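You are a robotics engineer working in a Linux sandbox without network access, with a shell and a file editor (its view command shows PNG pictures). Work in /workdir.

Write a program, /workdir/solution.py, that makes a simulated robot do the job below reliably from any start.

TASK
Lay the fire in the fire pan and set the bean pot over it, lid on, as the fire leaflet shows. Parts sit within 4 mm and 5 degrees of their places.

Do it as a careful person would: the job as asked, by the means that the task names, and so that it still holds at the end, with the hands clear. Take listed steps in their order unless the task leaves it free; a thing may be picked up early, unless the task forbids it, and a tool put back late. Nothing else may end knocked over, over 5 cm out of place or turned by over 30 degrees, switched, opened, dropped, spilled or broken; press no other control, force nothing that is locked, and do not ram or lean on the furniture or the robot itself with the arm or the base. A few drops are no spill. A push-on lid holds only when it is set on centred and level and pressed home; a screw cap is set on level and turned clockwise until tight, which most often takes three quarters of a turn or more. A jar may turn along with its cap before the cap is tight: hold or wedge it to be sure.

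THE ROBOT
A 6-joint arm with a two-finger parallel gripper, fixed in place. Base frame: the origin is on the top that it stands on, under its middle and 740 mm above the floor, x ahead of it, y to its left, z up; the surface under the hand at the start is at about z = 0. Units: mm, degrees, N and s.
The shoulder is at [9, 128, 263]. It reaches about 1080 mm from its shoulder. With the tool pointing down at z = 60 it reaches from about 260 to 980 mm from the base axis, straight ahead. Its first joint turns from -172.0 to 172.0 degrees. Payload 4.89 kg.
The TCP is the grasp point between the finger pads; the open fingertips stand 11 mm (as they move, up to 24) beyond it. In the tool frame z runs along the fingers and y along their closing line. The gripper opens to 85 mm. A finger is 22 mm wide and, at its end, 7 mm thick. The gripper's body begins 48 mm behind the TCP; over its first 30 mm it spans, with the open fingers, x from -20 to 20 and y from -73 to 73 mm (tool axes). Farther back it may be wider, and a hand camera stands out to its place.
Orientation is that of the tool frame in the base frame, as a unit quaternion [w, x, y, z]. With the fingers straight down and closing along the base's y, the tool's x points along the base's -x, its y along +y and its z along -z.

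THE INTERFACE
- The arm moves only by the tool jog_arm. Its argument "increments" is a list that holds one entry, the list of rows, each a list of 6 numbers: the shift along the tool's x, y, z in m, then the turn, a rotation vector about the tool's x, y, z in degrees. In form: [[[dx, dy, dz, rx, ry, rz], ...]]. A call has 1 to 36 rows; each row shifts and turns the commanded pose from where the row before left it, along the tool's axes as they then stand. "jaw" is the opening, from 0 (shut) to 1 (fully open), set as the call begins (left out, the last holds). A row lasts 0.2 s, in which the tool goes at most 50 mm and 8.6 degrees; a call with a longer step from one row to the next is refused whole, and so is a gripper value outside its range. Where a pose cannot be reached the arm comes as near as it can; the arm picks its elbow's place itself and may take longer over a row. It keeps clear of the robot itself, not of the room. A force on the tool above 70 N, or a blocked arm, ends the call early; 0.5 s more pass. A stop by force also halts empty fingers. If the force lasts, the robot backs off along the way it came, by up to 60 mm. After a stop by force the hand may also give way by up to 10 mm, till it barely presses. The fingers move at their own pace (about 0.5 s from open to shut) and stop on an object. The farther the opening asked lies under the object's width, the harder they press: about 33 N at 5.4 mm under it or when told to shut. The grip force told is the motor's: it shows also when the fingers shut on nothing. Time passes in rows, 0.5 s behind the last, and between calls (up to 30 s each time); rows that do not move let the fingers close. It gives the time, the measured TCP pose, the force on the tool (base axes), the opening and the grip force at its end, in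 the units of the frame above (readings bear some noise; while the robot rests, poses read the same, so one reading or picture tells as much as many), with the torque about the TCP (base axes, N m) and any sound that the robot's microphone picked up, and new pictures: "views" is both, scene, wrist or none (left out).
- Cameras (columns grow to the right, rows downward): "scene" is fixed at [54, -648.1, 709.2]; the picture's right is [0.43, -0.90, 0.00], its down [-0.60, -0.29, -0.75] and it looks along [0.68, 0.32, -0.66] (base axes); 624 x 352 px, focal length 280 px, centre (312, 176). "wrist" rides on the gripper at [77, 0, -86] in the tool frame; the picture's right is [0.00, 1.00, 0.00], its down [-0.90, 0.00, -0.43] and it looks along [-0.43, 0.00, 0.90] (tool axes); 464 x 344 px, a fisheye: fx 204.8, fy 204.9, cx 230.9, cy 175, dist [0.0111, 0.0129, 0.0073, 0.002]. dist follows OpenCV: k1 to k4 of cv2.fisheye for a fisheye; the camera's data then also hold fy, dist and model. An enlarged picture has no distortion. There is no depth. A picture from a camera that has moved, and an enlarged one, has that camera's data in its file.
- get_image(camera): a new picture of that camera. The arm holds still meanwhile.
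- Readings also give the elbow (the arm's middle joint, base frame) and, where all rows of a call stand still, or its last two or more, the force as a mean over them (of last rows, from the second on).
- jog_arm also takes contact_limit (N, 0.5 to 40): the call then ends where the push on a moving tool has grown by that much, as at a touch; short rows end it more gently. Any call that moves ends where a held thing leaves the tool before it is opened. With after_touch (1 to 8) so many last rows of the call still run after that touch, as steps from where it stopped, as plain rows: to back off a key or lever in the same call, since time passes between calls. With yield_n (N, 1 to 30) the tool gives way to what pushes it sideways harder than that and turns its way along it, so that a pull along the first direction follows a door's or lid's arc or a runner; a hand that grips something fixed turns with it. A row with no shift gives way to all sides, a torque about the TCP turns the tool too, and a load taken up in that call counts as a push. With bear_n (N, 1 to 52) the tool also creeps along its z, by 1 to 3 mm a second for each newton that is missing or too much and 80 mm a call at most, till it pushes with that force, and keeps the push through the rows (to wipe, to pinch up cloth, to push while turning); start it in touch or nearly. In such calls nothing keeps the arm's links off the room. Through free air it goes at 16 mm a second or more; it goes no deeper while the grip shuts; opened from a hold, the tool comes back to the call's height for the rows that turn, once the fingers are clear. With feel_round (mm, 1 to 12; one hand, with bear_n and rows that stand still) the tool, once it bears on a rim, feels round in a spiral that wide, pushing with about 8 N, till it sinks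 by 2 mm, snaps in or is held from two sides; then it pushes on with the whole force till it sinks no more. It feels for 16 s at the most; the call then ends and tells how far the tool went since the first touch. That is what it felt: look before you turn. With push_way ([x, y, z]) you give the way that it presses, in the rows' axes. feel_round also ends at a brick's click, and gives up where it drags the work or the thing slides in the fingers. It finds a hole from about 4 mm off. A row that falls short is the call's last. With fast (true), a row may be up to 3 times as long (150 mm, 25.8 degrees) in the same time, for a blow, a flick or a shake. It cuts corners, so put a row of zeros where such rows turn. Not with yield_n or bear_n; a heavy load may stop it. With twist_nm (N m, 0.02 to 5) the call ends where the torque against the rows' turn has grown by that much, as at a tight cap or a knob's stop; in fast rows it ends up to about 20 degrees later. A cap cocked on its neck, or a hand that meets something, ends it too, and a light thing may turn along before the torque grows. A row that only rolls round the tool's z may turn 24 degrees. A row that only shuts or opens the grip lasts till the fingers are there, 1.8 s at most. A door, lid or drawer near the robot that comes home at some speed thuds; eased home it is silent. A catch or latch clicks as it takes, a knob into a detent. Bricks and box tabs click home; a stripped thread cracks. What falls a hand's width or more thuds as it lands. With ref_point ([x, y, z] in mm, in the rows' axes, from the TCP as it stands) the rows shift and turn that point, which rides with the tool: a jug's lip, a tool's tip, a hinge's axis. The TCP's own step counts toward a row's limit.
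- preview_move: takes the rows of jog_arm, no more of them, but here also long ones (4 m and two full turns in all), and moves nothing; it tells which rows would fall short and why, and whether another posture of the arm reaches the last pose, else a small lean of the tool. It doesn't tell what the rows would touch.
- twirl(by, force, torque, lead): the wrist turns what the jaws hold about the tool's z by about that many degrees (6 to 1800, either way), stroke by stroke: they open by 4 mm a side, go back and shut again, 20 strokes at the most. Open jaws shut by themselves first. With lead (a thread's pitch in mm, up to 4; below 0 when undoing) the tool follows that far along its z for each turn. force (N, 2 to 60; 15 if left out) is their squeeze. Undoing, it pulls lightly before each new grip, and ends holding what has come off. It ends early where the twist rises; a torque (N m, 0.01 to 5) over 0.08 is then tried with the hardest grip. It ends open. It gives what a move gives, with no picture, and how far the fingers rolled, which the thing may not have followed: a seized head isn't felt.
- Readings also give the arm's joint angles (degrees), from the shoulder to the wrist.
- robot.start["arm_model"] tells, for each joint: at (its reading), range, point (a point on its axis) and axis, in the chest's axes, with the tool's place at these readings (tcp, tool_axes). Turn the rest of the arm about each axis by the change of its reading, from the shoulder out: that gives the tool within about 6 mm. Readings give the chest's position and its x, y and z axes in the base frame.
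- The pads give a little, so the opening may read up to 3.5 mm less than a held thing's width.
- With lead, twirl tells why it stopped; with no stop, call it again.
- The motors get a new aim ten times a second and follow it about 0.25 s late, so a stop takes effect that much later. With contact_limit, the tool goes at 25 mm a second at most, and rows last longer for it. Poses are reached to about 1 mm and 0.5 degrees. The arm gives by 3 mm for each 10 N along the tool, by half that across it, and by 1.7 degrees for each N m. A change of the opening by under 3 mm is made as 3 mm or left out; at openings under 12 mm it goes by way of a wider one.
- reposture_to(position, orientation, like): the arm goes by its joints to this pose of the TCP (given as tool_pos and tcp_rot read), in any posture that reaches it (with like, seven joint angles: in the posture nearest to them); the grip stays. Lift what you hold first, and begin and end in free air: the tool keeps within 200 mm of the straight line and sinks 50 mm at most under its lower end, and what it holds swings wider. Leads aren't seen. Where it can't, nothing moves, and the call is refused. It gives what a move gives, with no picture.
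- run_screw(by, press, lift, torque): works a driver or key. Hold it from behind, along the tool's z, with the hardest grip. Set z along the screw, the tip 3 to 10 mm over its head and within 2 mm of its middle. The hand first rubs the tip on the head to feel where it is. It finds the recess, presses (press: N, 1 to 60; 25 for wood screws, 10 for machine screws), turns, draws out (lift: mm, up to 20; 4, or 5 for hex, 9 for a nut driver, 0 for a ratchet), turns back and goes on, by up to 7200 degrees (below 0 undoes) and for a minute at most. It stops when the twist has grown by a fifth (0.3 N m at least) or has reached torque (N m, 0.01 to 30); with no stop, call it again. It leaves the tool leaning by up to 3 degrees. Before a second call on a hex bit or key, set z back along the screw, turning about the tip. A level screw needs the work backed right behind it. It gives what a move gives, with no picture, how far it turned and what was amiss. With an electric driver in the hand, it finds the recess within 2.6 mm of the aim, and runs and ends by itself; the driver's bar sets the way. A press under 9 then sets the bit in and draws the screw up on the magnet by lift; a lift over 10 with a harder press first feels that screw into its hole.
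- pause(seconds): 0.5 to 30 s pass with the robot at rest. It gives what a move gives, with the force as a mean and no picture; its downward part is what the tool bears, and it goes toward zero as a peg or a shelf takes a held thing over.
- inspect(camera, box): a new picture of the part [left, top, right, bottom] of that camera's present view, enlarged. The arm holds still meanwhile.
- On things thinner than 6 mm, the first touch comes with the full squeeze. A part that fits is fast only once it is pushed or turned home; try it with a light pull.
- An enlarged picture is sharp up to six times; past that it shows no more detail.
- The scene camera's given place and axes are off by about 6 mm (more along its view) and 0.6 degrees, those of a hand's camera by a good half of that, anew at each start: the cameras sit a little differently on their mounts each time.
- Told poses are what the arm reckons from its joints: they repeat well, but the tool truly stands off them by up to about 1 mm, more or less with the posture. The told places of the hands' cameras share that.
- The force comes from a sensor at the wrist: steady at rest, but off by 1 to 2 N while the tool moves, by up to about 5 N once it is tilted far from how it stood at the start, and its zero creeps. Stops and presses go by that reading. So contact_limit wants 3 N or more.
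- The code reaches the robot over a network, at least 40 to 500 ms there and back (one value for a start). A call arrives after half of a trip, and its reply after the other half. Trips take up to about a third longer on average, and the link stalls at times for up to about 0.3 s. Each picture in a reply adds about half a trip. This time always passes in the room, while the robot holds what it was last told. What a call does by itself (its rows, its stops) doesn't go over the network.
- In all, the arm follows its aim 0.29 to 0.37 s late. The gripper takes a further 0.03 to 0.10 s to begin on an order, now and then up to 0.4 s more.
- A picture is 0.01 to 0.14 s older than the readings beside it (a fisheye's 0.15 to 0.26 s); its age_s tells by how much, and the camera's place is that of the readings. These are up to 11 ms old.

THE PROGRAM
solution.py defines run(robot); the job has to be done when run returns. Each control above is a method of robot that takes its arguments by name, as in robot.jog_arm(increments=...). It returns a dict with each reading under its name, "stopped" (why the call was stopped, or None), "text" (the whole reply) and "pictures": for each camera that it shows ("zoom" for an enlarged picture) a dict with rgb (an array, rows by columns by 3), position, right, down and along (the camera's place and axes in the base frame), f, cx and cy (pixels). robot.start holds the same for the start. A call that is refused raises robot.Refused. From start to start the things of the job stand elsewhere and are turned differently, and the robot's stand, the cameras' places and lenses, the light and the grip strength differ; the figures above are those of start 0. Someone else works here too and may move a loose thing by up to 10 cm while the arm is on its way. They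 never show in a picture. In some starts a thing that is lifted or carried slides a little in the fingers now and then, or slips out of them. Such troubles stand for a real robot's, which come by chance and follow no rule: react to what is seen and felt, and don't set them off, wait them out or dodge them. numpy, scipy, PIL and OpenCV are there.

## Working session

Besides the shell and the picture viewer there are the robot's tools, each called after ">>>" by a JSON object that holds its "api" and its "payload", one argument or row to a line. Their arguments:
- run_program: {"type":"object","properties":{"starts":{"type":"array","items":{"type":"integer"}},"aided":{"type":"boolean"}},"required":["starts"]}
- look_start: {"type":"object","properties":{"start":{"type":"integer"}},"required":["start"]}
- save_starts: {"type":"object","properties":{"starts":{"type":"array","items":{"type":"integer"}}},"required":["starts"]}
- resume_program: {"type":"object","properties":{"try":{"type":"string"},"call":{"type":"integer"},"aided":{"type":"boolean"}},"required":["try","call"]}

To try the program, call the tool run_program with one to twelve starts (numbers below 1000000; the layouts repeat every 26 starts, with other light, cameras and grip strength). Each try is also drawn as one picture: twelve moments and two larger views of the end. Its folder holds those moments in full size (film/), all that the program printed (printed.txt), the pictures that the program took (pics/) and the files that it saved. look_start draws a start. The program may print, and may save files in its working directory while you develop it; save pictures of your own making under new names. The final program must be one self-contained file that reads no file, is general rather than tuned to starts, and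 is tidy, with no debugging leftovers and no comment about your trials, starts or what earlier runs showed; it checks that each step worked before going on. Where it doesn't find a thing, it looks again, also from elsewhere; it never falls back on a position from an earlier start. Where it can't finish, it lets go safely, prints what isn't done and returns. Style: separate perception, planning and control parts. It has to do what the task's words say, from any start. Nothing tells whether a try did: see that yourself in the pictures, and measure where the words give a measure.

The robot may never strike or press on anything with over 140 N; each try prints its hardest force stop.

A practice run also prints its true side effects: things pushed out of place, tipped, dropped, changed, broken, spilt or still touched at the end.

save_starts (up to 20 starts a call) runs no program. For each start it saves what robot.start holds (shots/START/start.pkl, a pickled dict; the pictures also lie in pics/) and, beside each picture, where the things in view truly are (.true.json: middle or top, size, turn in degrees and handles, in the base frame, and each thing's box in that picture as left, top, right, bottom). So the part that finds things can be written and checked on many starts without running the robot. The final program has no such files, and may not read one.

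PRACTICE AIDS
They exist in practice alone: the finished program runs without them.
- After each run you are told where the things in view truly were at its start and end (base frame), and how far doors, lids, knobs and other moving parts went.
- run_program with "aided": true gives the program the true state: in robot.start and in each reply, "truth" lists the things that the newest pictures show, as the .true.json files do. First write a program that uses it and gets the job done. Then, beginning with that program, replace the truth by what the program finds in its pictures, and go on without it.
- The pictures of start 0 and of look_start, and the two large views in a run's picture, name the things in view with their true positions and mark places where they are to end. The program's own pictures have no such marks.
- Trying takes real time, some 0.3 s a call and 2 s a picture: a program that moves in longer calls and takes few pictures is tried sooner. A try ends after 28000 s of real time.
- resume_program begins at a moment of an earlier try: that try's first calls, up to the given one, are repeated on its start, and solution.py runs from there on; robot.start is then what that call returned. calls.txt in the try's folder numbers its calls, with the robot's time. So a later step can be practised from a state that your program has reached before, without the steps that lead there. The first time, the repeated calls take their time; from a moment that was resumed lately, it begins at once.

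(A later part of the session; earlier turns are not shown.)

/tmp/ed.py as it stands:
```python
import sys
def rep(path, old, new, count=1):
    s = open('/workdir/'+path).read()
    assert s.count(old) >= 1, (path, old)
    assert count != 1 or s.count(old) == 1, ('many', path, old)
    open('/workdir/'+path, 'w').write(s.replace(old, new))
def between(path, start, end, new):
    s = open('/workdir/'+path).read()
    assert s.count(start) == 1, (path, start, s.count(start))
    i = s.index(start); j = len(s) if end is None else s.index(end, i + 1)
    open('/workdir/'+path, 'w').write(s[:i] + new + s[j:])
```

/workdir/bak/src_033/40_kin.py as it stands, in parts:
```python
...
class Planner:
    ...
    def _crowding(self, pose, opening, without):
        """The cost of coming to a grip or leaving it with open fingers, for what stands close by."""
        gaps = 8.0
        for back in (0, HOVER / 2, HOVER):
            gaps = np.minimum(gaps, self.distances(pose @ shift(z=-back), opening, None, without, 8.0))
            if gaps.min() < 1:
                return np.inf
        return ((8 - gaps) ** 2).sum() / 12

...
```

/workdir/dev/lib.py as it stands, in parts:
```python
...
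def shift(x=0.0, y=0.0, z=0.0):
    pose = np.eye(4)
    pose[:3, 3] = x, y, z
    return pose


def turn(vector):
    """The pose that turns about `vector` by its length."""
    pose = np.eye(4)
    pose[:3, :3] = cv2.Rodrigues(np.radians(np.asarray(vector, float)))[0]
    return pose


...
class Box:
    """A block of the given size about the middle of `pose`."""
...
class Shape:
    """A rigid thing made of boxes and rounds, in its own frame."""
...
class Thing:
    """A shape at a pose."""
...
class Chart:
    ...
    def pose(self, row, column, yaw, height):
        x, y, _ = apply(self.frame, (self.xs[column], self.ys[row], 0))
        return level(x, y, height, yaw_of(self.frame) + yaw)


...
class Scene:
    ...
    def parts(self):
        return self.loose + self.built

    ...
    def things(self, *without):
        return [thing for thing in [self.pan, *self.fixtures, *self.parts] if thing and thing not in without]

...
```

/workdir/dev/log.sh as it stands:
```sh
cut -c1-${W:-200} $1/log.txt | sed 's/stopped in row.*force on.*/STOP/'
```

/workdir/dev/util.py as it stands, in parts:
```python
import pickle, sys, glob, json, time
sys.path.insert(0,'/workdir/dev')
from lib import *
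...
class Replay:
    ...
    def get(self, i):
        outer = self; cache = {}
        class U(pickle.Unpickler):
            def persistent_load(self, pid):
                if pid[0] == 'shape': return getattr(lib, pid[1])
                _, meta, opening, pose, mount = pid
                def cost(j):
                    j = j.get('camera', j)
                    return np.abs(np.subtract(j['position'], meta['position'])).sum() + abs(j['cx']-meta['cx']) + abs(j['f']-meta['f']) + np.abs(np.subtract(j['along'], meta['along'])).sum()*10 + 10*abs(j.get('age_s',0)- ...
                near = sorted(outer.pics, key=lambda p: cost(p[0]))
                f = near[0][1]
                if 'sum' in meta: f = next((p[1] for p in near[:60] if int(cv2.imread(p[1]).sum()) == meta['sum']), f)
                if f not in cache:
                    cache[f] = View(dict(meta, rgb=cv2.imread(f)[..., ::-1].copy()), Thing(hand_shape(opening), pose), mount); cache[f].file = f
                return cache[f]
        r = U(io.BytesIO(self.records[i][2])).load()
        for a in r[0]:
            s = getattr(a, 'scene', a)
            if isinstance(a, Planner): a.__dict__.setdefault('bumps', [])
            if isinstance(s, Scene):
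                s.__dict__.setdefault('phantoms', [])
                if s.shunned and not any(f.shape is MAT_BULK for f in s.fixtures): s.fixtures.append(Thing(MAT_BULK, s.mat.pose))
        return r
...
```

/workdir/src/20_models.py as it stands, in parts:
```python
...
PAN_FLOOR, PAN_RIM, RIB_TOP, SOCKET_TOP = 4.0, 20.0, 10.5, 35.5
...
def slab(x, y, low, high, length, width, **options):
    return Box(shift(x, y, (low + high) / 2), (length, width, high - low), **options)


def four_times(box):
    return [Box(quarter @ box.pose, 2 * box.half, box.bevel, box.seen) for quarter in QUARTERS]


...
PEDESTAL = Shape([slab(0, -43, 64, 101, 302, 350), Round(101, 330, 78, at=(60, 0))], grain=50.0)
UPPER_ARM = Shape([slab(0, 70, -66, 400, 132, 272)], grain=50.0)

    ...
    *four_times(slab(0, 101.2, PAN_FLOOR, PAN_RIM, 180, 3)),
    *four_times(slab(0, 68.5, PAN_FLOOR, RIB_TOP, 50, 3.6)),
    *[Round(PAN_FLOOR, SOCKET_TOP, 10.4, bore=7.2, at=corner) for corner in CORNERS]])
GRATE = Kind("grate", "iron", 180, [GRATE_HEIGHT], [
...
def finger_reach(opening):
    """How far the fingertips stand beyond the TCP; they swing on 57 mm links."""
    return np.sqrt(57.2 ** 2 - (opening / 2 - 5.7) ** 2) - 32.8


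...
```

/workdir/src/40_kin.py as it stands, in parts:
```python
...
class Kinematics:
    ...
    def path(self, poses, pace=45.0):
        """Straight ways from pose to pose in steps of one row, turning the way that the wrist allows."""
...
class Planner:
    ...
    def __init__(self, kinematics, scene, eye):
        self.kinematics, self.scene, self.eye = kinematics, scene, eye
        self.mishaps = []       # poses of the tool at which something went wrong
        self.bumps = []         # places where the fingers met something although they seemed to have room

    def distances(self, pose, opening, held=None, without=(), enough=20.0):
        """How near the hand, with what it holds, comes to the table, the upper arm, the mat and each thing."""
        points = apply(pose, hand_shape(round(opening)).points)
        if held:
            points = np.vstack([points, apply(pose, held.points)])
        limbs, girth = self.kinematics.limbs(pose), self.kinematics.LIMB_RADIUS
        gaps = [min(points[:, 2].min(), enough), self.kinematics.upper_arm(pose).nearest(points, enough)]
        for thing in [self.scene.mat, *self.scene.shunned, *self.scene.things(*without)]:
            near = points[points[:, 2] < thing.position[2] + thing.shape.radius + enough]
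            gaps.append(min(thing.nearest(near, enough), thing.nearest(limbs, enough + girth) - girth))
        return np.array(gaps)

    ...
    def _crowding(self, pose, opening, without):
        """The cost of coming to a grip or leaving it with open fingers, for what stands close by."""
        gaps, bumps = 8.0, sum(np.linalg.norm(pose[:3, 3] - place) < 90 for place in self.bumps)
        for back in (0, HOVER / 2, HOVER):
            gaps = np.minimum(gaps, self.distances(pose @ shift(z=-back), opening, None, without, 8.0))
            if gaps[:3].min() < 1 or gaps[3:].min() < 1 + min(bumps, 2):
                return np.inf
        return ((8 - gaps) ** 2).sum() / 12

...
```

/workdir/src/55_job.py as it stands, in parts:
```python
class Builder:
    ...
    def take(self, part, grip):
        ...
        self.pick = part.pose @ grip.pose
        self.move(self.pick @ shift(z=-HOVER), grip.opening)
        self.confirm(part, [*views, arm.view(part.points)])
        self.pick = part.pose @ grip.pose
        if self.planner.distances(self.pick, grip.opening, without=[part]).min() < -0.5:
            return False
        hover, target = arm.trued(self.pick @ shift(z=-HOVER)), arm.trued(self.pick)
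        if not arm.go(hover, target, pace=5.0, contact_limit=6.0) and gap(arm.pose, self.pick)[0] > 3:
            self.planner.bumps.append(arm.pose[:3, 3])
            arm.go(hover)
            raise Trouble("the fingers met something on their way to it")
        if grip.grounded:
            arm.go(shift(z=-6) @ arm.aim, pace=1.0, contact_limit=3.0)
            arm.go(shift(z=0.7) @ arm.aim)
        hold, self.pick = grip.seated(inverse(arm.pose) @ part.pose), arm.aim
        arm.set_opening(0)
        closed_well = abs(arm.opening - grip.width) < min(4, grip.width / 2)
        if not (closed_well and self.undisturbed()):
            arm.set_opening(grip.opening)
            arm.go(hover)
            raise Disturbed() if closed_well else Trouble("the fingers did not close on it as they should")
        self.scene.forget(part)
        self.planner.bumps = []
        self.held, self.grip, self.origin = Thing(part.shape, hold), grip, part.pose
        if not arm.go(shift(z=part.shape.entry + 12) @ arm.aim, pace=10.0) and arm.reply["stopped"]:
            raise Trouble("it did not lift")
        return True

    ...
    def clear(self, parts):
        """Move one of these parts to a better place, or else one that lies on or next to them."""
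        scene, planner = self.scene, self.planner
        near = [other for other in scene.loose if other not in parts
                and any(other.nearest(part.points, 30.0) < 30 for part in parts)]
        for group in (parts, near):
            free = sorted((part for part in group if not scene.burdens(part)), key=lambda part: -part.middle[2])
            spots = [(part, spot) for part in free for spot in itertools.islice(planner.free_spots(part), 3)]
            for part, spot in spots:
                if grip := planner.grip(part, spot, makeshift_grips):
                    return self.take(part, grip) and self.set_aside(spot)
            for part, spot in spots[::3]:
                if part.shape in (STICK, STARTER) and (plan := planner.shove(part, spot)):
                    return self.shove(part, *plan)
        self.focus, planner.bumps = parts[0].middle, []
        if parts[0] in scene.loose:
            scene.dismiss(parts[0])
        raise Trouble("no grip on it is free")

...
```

```bash
cd /workdir; for s in 67 63; do echo "#### $s"; W=190 sh dev/log.sh runs/035_start$s | awk '/NOTE clear/{f=1} f' | grep -v "side True\|drift" | head -42; done
```

```text
#### 67
NOTE clear [('stick', 546, 45, 21), ('stick', 741, 61, 21), ('stick', 741, 39, 21), ('stick', 898, 61, 21), ('stick', 898, 38, 21)]
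  SHOVE ['[592.4   39.21  46.47] yaw -90.0 tilt 166.0', '[524.4   39.19  46.47] yaw -90.0 tilt 166.0', '[481.07  45.18  21.  ] yaw 0.0 tilt 0.0']
    touch 9 True t=397.2 at [593.1  39.1  50.3] err [ 0.9  -0.43 -0.16] w=50.0 F=[0.7, 0.0, 0.6]
    touch 7 True t=400.5 at [592.9  39.   43.3] err [ 0.9  -0.21 -0.27] w=50.0 F=[1.8, 0.0, 2.9]
    touch 24 True t=406.4 at [524.4  39.1  43.8] err [ 0.4  -0.09 -0.47] w=50.0 F=[0.6, 0.4, 0.0]
  [46] update 4 cpu=129 built 5 lacking 0: ring [230, 173, 25]; pot [902, 184, 40]; lid [241, -17, 30]; stick [741, 61, 21]; stick [741, 39, 21]; stick [483, 45, 21]; stick [898, 38, 21]; st
== stick t=428.1 cpu=130: [482.56  45.31  21.  ] yaw 0.2 tilt 0.0 grip at [-42.83   0.    20.35] lean 10 open 28 joints [340.55 149.91 -15.6 ]
  [47] confirm stick True [482.42  45.07  21.  ] yaw 0.2 tilt 0.0 sup [0.94] | est-true [0.42 1.07 0.  ] 0.2 T0
  [48] confirm stick True [483.09  44.79  21.  ] yaw 0.2 tilt 0.0 sup [0.92, 0.95] | est-true [1.09 0.79 0.  ] 0.2 T0
    touch 10 False t=446.9 at [437.9  44.3  55.7] err [-2.35 -0.47 14.35] w=28.4 F=[-0.9, -0.4, 2.1]
TROUBLE a stick of layer 2 - the fingers met something on their way to it t=448.3
  [52] update 4 cpu=135 built 5 lacking 0: ring [230, 173, 25]; pot [902, 184, 40]; lid [241, -17, 30]; stick [741, 61, 21]; stick [741, 39, 21]; stick [483, 45, 21]; stick [898, 38, 21]; st
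NOTE clear [('stick', 483, 45, 21), ('stick', 741, 61, 21), ('stick', 741, 39, 21), ('stick', 898, 61, 21), ('stick', 898, 38, 21)]
== stick t=467.6 cpu=145: [483.09  44.79  21.  ] yaw 0.2 tilt 0.0 grip at [-50.    0.   21.8] lean 0 open 32 joints [375.61 144.39 -14.3 ]
  [53] confirm stick True [482.63  45.21  21.  ] yaw 0.2 tilt 0.0 sup [0.95] | est-true [0.63 1.21 0.  ] 0.2 T0
  [54] confirm stick True [483.22  44.72  21.  ] yaw 0.2 tilt 0.0 sup [0.92, 0.95] | est-true [1.22 0.72 0.  ] 0.2 T0
    touch 10 False t=494.9 at [433.8  44.5  55.2] err [ 0.58 -0.2  12.4 ] w=32.0 F=[-0.3, -0.4, 1.8]
TROUBLE a stick of layer 2 - the fingers met something on their way to it t=496.1
  [58] update 4 cpu=150 built 5 lacking 0: ring [230, 173, 25]; pot [902, 184, 40]; lid [241, -17, 30]; stick [741, 61, 21]; stick [741, 39, 21]; stick [483, 45, 21]; stick [898, 38, 21]; st
NOTE clear [('stick', 483, 45, 21), ('stick', 741, 61, 21), ('stick', 741, 39, 21), ('stick', 898, 61, 21), ('stick', 898, 38, 21)]
== stick t=514.6 cpu=160: [483.22  44.72  21.  ] yaw 0.2 tilt 0.0 grip at [-45.78   0.    23.82] lean 15 open 26 joints [442.22 132.99 -11.63]
  [59] confirm stick True [483.61  44.82  21.  ] yaw 0.1 tilt 0.0 sup [0.96] | est-true [1.61 0.82 0.  ] 0.1 T0
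  [60] confirm stick True [483.01  44.72  21.  ] yaw 0.2 tilt 0.0 sup [0.94, 0.93] | est-true [1.01 0.72 0.  ] 0.2 T0
    touch 10 False t=542.3 at [440.9  44.6  57.9] err [ 3.98  0.01 12.99] w=26.4 F=[0.5, -0.3, 1.9]
TROUBLE a stick of layer 2 - the fingers met something on their way to it t=543.5
  [64] update 4 cpu=166 built 5 lacking 0: ring [230, 173, 25]; pot [902, 184, 40]; lid [241, -17, 30]; stick [741, 61, 21]; stick [741, 39, 21]; stick [483, 45, 21]; stick [898, 38, 21]; st
NOTE clear [('stick', 483, 45, 21), ('stick', 741, 61, 21), ('stick', 741, 39, 21), ('stick', 898, 61, 21), ('stick', 898, 38, 21)]
== stick t=562.5 cpu=176: [483.01  44.72  21.  ] yaw 0.2 tilt 0.0 grip at [-50.   -0.   21.8] lean 0 open 32 joints [375.53 144.4  165.71]
  [65] confirm stick True [482.58  44.92  21.  ] yaw 0.2 tilt 0.0 sup [0.96] | est-true [0.58 0.92 0.  ] 0.2 T0
  [66] confirm stick True [482.39  45.13  21.  ] yaw 0.2 tilt 0.0 sup [0.95, 0.92] | est-true [0.39 1.13 0.  ] 0.2 T0
    touch 10 False t=594.0 at [433.6  45.   55.1] err [ 1.23  0.03 11.49] w=32.0 F=[0.1, 0.2, 0.9]
TROUBLE a stick of layer 2 - the fingers met something on their way to it t=595.2
  [70] update 4 cpu=181 built 5 lacking 0: ring [230, 173, 25]; pot [902, 184, 40]; lid [241, -17, 30]; stick [741, 61, 21]; stick [741, 39, 21]; stick [482, 45, 21]; stick [898, 38, 21]; st
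NOTE clear [('stick', 482, 45, 21), ('stick', 741, 61, 21), ('stick', 741, 39, 21), ('stick', 898, 61, 21), ('stick', 898, 38, 21)]
== stick t=616.7 cpu=192: [482.39  45.13  21.  ] yaw 0.2 tilt 0.0 grip at [-50.    0.   21.8] lean 0 open 32 joints [374.96 144.49 -14.27]
  [71] confirm stick True [482.75  45.18  21.  ] yaw 0.2 tilt 0.0 sup [0.96] | est-true [0.75 1.18 0.  ] 0.2 T0
  [72] confirm stick True [483.05  44.87  21.  ] yaw 0.2 tilt 0.0 sup [0.95, 0.95] | est-true [1.05 0.87 0.  ] 0.2 T0
    touch 10 False t=645.2 at [433.9  44.8  55. ] err [ 1.4   0.07 12.69] w=32.5 F=[0.1, -0.1, 1.1]
TROUBLE a stick of layer 2 - the fingers met something on their way to it t=646.4
  [76] update 4 cpu=197 built 5 lacking 0: ring [230, 173, 25]; pot [902, 184, 40]; lid [241, -17, 30]; stick [741, 61, 21]; stick [741, 39, 21]; stick [483, 45, 21]; stick [898, 38, 21]; st
NOTE clear [('stick', 483, 45, 21), ('stick', 741, 61, 21), ('stick', 741, 39, 21), ('stick', 898, 61, 21), ('stick', 898, 38, 21)]
== stick t=664.6 cpu=208: [483.05  44.87  21.  ] yaw 0.2 tilt 0.0 grip at [-50.   -0.   21.8] lean 0 open 32 joints [375.59 144.39 165.73]
#### 63
NOTE clear [('stick', 596, 45, 21), ('stick', 949, 60, 21), ('stick', 949, 37, 21)]
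  SHOVE ['[642.76  38.73  46.47] yaw -90.1 tilt 166.0', '[574.76  38.81  46.47] yaw -90.1 tilt 166.0', '[531.43  44.86  21.  ] yaw -0.1 tilt 0.0']
    touch 9 True t=394.5 at [642.8  38.   50. ] err [ 0.3  -0.76 -0.53] w=49.9 F=[0.8, 0.3, 1.1]
    touch 8 True t=396.9 at [643.8  38.7  43.8] err [ 1.04 -0.29  0.33] w=50.4 F=[0.7, 0.1, 2.1]
    touch 24 True t=402.4 at [574.2  38.4  44.8] err [-0.56 -0.67  0.63] w=49.9 F=[0.3, 0.3, 0.6]
  [59] update 4 cpu=119 built 7 lacking 0: ring [281, 173, 25]; lid [291, -49, 30]; stick [533, 45, 21]; stick [949, 37, 21]; leg [432, 83, 76]; stick [949, 60, 21]; leg [431, 249, 76]; pot 
== stick t=419.9 cpu=120: [532.72  45.07  21.  ] yaw -0.0 tilt 0.0 grip at [-42.83   0.    20.35] lean 10 open 28 joints [390.38 141.95 -13.22]
  [60] confirm stick True [532.75  45.42  21.  ] yaw 0.1 tilt 0.0 sup [0.95] | est-true [1.75 1.42 0.  ] 0.1 T0
  [61] confirm stick True [532.8   44.89  21.  ] yaw 0.1 tilt 0.0 sup [0.93, 0.94] | est-true [1.8  0.89 0.  ] 0.1 T0
    touch 10 False t=438.8 at [486.9  44.5  55.5] err [-3.07 -0.3  14.15] w=28.3 F=[-0.6, 0.4, 0.7]
TROUBLE a stick of layer 3 - the fingers met something on their way to it t=439.7
  [65] update 4 cpu=129 built 7 lacking 0: ring [281, 173, 25]; lid [291, -49, 30]; stick [533, 45, 21]; stick [949, 37, 21]; stick [949, 60, 21]; leg [431, 249, 76]; pot [933, 209, 40]; leg
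NOTE clear [('stick', 533, 45, 21), ('stick', 949, 60, 21), ('stick', 949, 37, 21)]
== stick t=454.4 cpu=136: [532.8   44.89  21.  ] yaw 0.1 tilt 0.0 grip at [-50.    0.   21.8] lean 0 open 32 joints [425.08 136.51 -12.44]
  [66] confirm stick True [532.34  45.28  21.  ] yaw 0.1 tilt 0.0 sup [0.95] | est-true [1.34 1.28 0.  ] 0.1 T0
  [67] confirm stick True [532.96  45.09  21.  ] yaw 0.1 tilt 0.0 sup [0.9, 0.95] | est-true [1.96 1.09 0.  ] 0.1 T0
    touch 10 False t=480.4 at [482.8  44.8  55.5] err [-0.16 -0.18 12.7 ] w=31.5 F=[0.5, 0.0, 1.1]
TROUBLE a stick of layer 3 - the fingers met something on their way to it t=481.4
  [71] update 4 cpu=144 built 7 lacking 0: ring [281, 173, 25]; lid [291, -49, 30]; stick [533, 45, 21]; stick [949, 37, 21]; stick [949, 60, 21]; leg [431, 249, 76]; pot [933, 209, 40]; leg
NOTE clear [('stick', 533, 45, 21), ('stick', 949, 60, 21), ('stick', 949, 37, 21)]
== stick t=496.2 cpu=152: [532.96  45.09  21.  ] yaw 0.1 tilt 0.0 grip at [-45.78   0.    23.82] lean 15 open 26 joints [491.81 124.94 -10.31]
  [72] confirm stick True [532.9   45.08  21.  ] yaw 0.1 tilt 0.0 sup [0.96] | est-true [1.9  1.08 0.  ] 0.1 T0
  [73] confirm stick True [532.77  44.96  21.  ] yaw 0.1 tilt 0.0 sup [0.96, 0.93] | est-true [1.77 0.96 0.  ] 0.1 T0
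    touch 10 False t=521.3 at [490.6  44.2  57.9] err [ 3.6  -0.86 13.06] w=26.5 F=[1.2, 0.5, 1.5]
TROUBLE a stick of layer 3 - the fingers met something on their way to it t=522.2
  [77] update 4 cpu=159 built 7 lacking 0: ring [281, 173, 25]; lid [291, -49, 30]; stick [533, 45, 21]; stick [949, 37, 21]; stick [949, 60, 21]; leg [431, 249, 76]; pot [933, 209, 40]; leg
NOTE clear [('stick', 533, 45, 21), ('stick', 949, 60, 21), ('stick', 949, 37, 21)]
== stick t=537.3 cpu=166: [532.77  44.96  21.  ] yaw 0.1 tilt 0.0 grip at [-50.   -0.   21.8] lean 0 open 32 joints [425.06 136.51 167.57]
  [78] confirm stick True [532.3  45.1  21. ] yaw 0.0 tilt 0.0 sup [0.95] | est-true [1.3 1.1 0. ] 0.0 T0
  [79] confirm stick True [532.58  44.63  21.  ] yaw 0.0 tilt 0.0 sup [0.9, 0.91] | est-true [1.58 0.63 0.  ] 0.0 T0
    touch 10 False t=565.3 at [482.9  44.   55.6] err [ 1.12 -0.82 12.49] w=32.0 F=[0.5, 0.1, 0.0]
TROUBLE a stick of layer 3 - the fingers met something on their way to it t=566.3
  [83] update 4 cpu=176 built 7 lacking 0: ring [281, 173, 25]; lid [291, -49, 30]; stick [533, 45, 21]; stick [949, 37, 21]; stick [949, 60, 21]; leg [431, 249, 76]; pot [933, 209, 40]; leg
NOTE clear [('stick', 533, 45, 21), ('stick', 949, 60, 21), ('stick', 949, 37, 21)]
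== stick t=584.1 cpu=184: [532.58  44.63  21.  ] yaw 0.0 tilt 0.0 grip at [-50.    0.   21.8] lean 0 open 32 joints [424.84 136.55 -12.34]
  [84] confirm stick True [532.35  45.28  21.  ] yaw 0.1 tilt 0.0 sup [0.95] | est-true [1.35 1.28 0.  ] 0.1 T0
  [85] confirm stick True [532.93  45.02  21.  ] yaw 0.1 tilt 0.0 sup [0.94, 0.95] | est-true [1.93 1.02 0.  ] 0.1 T0
    touch 10 False t=611.7 at [483.5  44.7  55.3] err [ 0.83 -0.87 12.5 ] w=32.0 F=[0.0, -0.4, 1.9]
TROUBLE a stick of layer 3 - the fingers met something on their way to it t=612.7
  [89] update 4 cpu=192 built 7 lacking 0: ring [281, 173, 25]; lid [291, -49, 30]; stick [533, 45, 21]; stick [949, 37, 21]; stick [949, 60, 21]; leg [431, 249, 76]; pot [933, 209, 40]; leg
NOTE clear [('stick', 533, 45, 21), ('stick', 949, 60, 21), ('stick', 949, 37, 21)]
== stick t=629.4 cpu=201: [532.93  45.02  21.  ] yaw 0.1 tilt 0.0 grip at [-45.78   0.    23.82] lean 15 open 26 joints [491.77 124.95 -10.33]
```

```bash
cd /workdir; grep -h "TROUBLE\|NOTE\|SCORE\|SHOVE" runs/035_start64/log.txt | cut -c1-170 | uniq | head -40
```

```text
NOTE crowd [544.43   9.97  21.  ] 34
NOTE crowd [739.77  10.36  21.  ] 28
NOTE clear [('stick', 544, 44, 21), ('stick', 740, 60, 21), ('stick', 740, 38, 21)]
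  SHOVE ['[590.66  38.07  46.47] yaw -89.9 tilt 166.0', '[522.66  37.93  46.47] yaw -89.9 tilt 166.0', '[479.31  43.83  21.  ] yaw 0.1 tilt 0.0']
TROUBLE a stick of layer 3 - the fingers met something on their way to it t=437.2
TROUBLE a stick of layer 3 - the fingers met something on their way to it t=477.6
NOTE clear [('stick', 479, 43, 21), ('stick', 740, 62, 21), ('stick', 740, 41, 21)]
TROUBLE a stick of layer 3 - the fingers met something on their way to it t=524.3
NOTE clear [('stick', 479, 44, 21), ('stick', 740, 62, 21), ('stick', 740, 41, 21)]
TROUBLE a stick of layer 3 - the fingers met something on their way to it t=567.1
NOTE clear [('stick', 479, 44, 21), ('stick', 740, 62, 21), ('stick', 740, 41, 21)]
TROUBLE a stick of layer 3 - the fingers met something on their way to it t=614.0
NOTE clear [('stick', 479, 44, 21), ('stick', 740, 62, 21), ('stick', 740, 41, 21)]
TROUBLE a stick of layer 3 - the fingers met something on their way to it t=664.8
NOTE clear [('stick', 479, 43, 21), ('stick', 740, 62, 21), ('stick', 740, 41, 21)]
TROUBLE a stick of layer 3 - the fingers met something on their way to it t=718.7
NOTE clear [('stick', 479, 44, 21), ('stick', 740, 62, 21), ('stick', 740, 41, 21)]
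TROUBLE a stick of layer 3 - the fingers met something on their way to it t=771.5
NOTE clear [('stick', 479, 43, 21), ('stick', 740, 62, 21), ('stick', 740, 41, 21)]
NOTE clear [('stick', 740, 62, 21), ('stick', 740, 41, 21)]
  SHOVE ['[786.12  68.15  46.47] yaw -89.7 tilt 166.0', '[758.12  68.02  46.47] yaw -89.7 tilt 166.0', '[714.81  61.82  21.  ] yaw 0.3 tilt 0.0']
NOTE clear [('stick', 714, 59, 21), ('stick', 739, 39, 21)]
TROUBLE the lid - it does not lie true t=1279.7
TROUBLE the lid - it does not lie true t=1336.3
SCORE gra 1.5/0 sta 1.0/0 sti 0.0/0 sti 0.0/0 sti 1.4/0 sti 1.4/0 sti 1.0/0 sti 0.0/0 sti 1.0/0 sti 0.0/0 leg 0.1/-0 leg 0.1/-0 leg 0.1/0 leg 0.1/0 rin 0.0/0 pot 3.0/-1 l
```

```bash
cd /workdir; python - <<'E'
import sys
sys.path.insert(0,'/workdir/dev')
from ed import *
rep('src/20_models.py', '''    *four_times(slab(0, 68.5, PAN_FLOOR, RIB_TOP, 50, 3.6)),
''', '''    *four_times(Box(turn(Z * 45) @ shift(137.5, 0, (PAN_FLOOR + PAN_RIM) / 2), (5, 17, 16), seen=False)),
    *four_times(slab(0, 68.5, PAN_FLOOR, RIB_TOP, 50, 3.6)),
''')
rep('src/20_models.py', '''UPPER_ARM = Shape(''', '''UNDER_FINGERTIP = Shape([slab(0, 0, 0, 12, 22, 10)])
UPPER_ARM = Shape(''')
rep('src/40_kin.py', '''        self.bumps = []         # places where the fingers met something although they seemed to have room
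''', '''        self.felt = []          # spaces in which the fingers have met something that isn't known

    def note_bump(self, pose, opening):
        self.felt += [Thing(UNDER_FINGERTIP, pose @ shift(0, side * (opening / 2 + 4), finger_reach(opening)))
                      for side in (-1, 1)]
''')
rep('src/40_kin.py', "*self.scene.shunned, *self.scene.things(*without)]:", "*self.scene.shunned, *self.felt, *self.scene.things(*without)]:")
rep('src/40_kin.py', '''        gaps, bumps = 8.0, sum(np.linalg.norm(pose[:3, 3] - place) < 90 for place in self.bumps)
''', '''        gaps = 8.0
''')
rep('src/40_kin.py', "            if gaps[:3].min() < 1 or gaps[3:].min() < 1 + min(bumps, 2):\n", "            if gaps.min() < 1:\n")
rep('src/55_job.py', "            self.planner.bumps.append(arm.pose[:3, 3])\n", "            self.planner.note_bump(arm.pose, arm.opening)\n")
rep('src/55_job.py', "self.focus, planner.bumps = parts[0].middle, []", "self.focus, planner.felt = parts[0].middle, []")
rep('src/55_job.py', "        self.planner.bumps = []\n", "        self.planner.felt = []\n")
rep('dev/util.py', "setdefault('bumps', [])", "setdefault('felt', [])")
E
W=200 sh dev/log.sh runs/035_start64 | awk '/^== pot/{f=1} f' | grep -v "side True\|touch\|shut" | cut -c1-190
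```

```text
== pot t=1209.2 cpu=326: [899.22 183.21  12.  ] yaw 90.2 tilt 0.0 grip at [41.14 23.75 62.3 ] lean 0 open 18 joints [845.43  51.3  -23.92]
  [168] confirm pot True [899.67 183.43  12.  ] yaw 90.1 tilt 0.0 sup [0.92] | est-true [-0.33  0.43  0.  ] 0.1 T0
  [169] confirm pot True [899.24 183.03  12.  ] yaw 89.4 tilt 0.0 sup [0.87, 0.92] | est-true [-0.76  0.03  0.  ] -0.6 T0
  inhand pot share 0.90 shift [-2.14  3.47  3.04] rot [-3.55 -1.41 -0.6 ] world [548.22 164.72 155.41] yaw 0.7 tilt 3.8 | est-true [-0.65 -1.35  0.35] -0.3 T4
  [172] drift [0. 0.]
  inhand pot share 0.91 shift [ 0.08 -0.    0.16] rot [-0.07  0.11 -0.1 ] world [544.16 163.26 142.73] yaw 0.4 tilt 0.1 | est-true [-0.79 -1.68  0.73] 0.4 T1
  [173] drift [0. 0.]
  proud 0.4
  [174] LAID pot True share 0.82 off [0.4  0.28] yaw 0.1 | est-true [-0.64 -1.74  0.  ] 1.3 T0
== lid t=1243.5 cpu=330: [241.27 -18.84  12.  ] yaw 0.0 tilt 0.0 grip at [ 7.81 -2.09 44.43] lean 30 open 42 joints [310.19 152.27 -17.77]
  [175] confirm lid True [241.55 -17.46  12.  ] yaw 0.0 tilt 0.0 sup [0.96]
  [176] confirm lid True [241.65 -17.93  12.  ] yaw 0.0 tilt 0.0 sup [0.85, 0.93]
  inhand lid share 0.91 shift [ 0.38  0.79 -0.76] rot [-0.14  0.04 -0.05] world [543.86 166.05 216.27] yaw 45.2 tilt 0.3
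  [179] drift [0. 0.]
  inhand lid share 0.93 shift [ 0.22 -0.03 -0.57] rot [-0.06 -0.12  0.01] world [544.86 163.58 199.78] yaw 45.2 tilt 0.2
  [180] drift [0.45 2.9 ]
  proud 1.7
  [181] LAID lid False share 0.91 off [0.76 3.89] yaw -0.0
TROUBLE the lid - it does not lie true t=1279.7
  [185] update 4 cpu=340 built 16 lacking 0: lid [544, 167, 201]
== lid t=1296.3 cpu=340: [544.14 166.91 183.  ] yaw 45.1 tilt 0.0 grip at [-0.    0.   46.17] lean 0 open 42 joints [511.92 114.02   3.71]
  [186] confirm lid True [544.45 167.46 183.  ] yaw 45.1 tilt 0.0 sup [0.93]
  [187] confirm lid True [544.93 166.88 183.  ] yaw 45.1 tilt 0.0 sup [0.85, 0.93]
  inhand lid share 0.96 shift [-0.05  0.46 -0.89] rot [-0.15  0.    0.07] world [545.08 166.4  215.68] yaw 45.0 tilt 0.3
  [190] drift [0.27 2.74]
  inhand lid share 0.96 shift [ 0.29 -0.14 -0.67] rot [-0.03 -0.14  0.02] world [544.79 166.37 199.25] yaw 45.0 tilt 0.3
  [191] drift [1.21 2.79]
  proud 2.2
  [192] LAID lid False share 0.93 off [2.14 3.03] yaw 0.0
TROUBLE the lid - it does not lie true t=1336.3
  [196] update 4 cpu=346 built 17 lacking 0: 
  [200] update 4 cpu=351 built 17 lacking 0: 
The fire is laid and the pot stands over it, lid on.
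SCORE gra 1.5/0 sta 1.0/0 sti 0.0/0 sti 0.0/0 sti 1.4/0 sti 1.4/0 sti 1.0/0 sti 0.0/0 sti 1.0/0 sti 0.0/0 leg 0.1/-0 leg 0.1/-0 leg 0.1/0 leg 0.1/0 rin 0.0/0 pot 3.0/-1 lid ?
```

```bash
cd /workdir && ls && wc -l src/*.py && cat dev/mk.sh && cat dev/crowd.py && ls runs | tail -20
```

```text
bak
dev
pics
runs
shots
solution.py
src
start0
   287 src/10_geometry.py
   134 src/20_models.py
   337 src/30_view.py
   279 src/35_find.py
   252 src/38_scene.py
   365 src/40_kin.py
   122 src/50_arm.py
   375 src/55_job.py
  2151 total
cd /workdir; cat src/[1-5]*.py > dev/lib.py; cat dev/lib.py dev/debug.py "$@" > solution.py; python -c "import solution"

# ---- test: push sticks close to the pan and to each other first, then do the job
_survey = Builder.survey
def _crowd(b):
    _survey(b)
    scene = b.scene; pan = scene.pan.pose
    def push(local, length):
        at = apply(pan, (*local, 9))
        part = min((p for p in scene.loose if p.shape is STICK), key=lambda p: np.linalg.norm(p.position - at))
        if np.linalg.norm(part.position - at) > 6: return
        frame = level(*part.position, yaw_of(pan))
        tool = frame @ shift(0, -12, -1) @ turn(X * 25) @ shift(y=25) @ DOWN @ shift(z=-finger_reach(50))
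        end = shift(*frame[:3, 1] * (length + 3)) @ tool
        print('NOTE crowd', part.position, length)
        b.shove(part, tool, end, shift(*frame[:3, 1] * length) @ part.pose)
    push((0, -152), 34); push((195, -152), 28); push((352, -152), 26)
    b.unsure = False
    scene.update(b.sweep())
Builder.survey = _crowd
032_start56
032_start57
032_start59
032_start60
033_start58
033_start61
033_start62
033_start63
033_start64
033_start65
033_start66
033_start67
033_start68
033_start74
034_start62
034_start64
034_start68
035_start63
035_start64
035_start67
```

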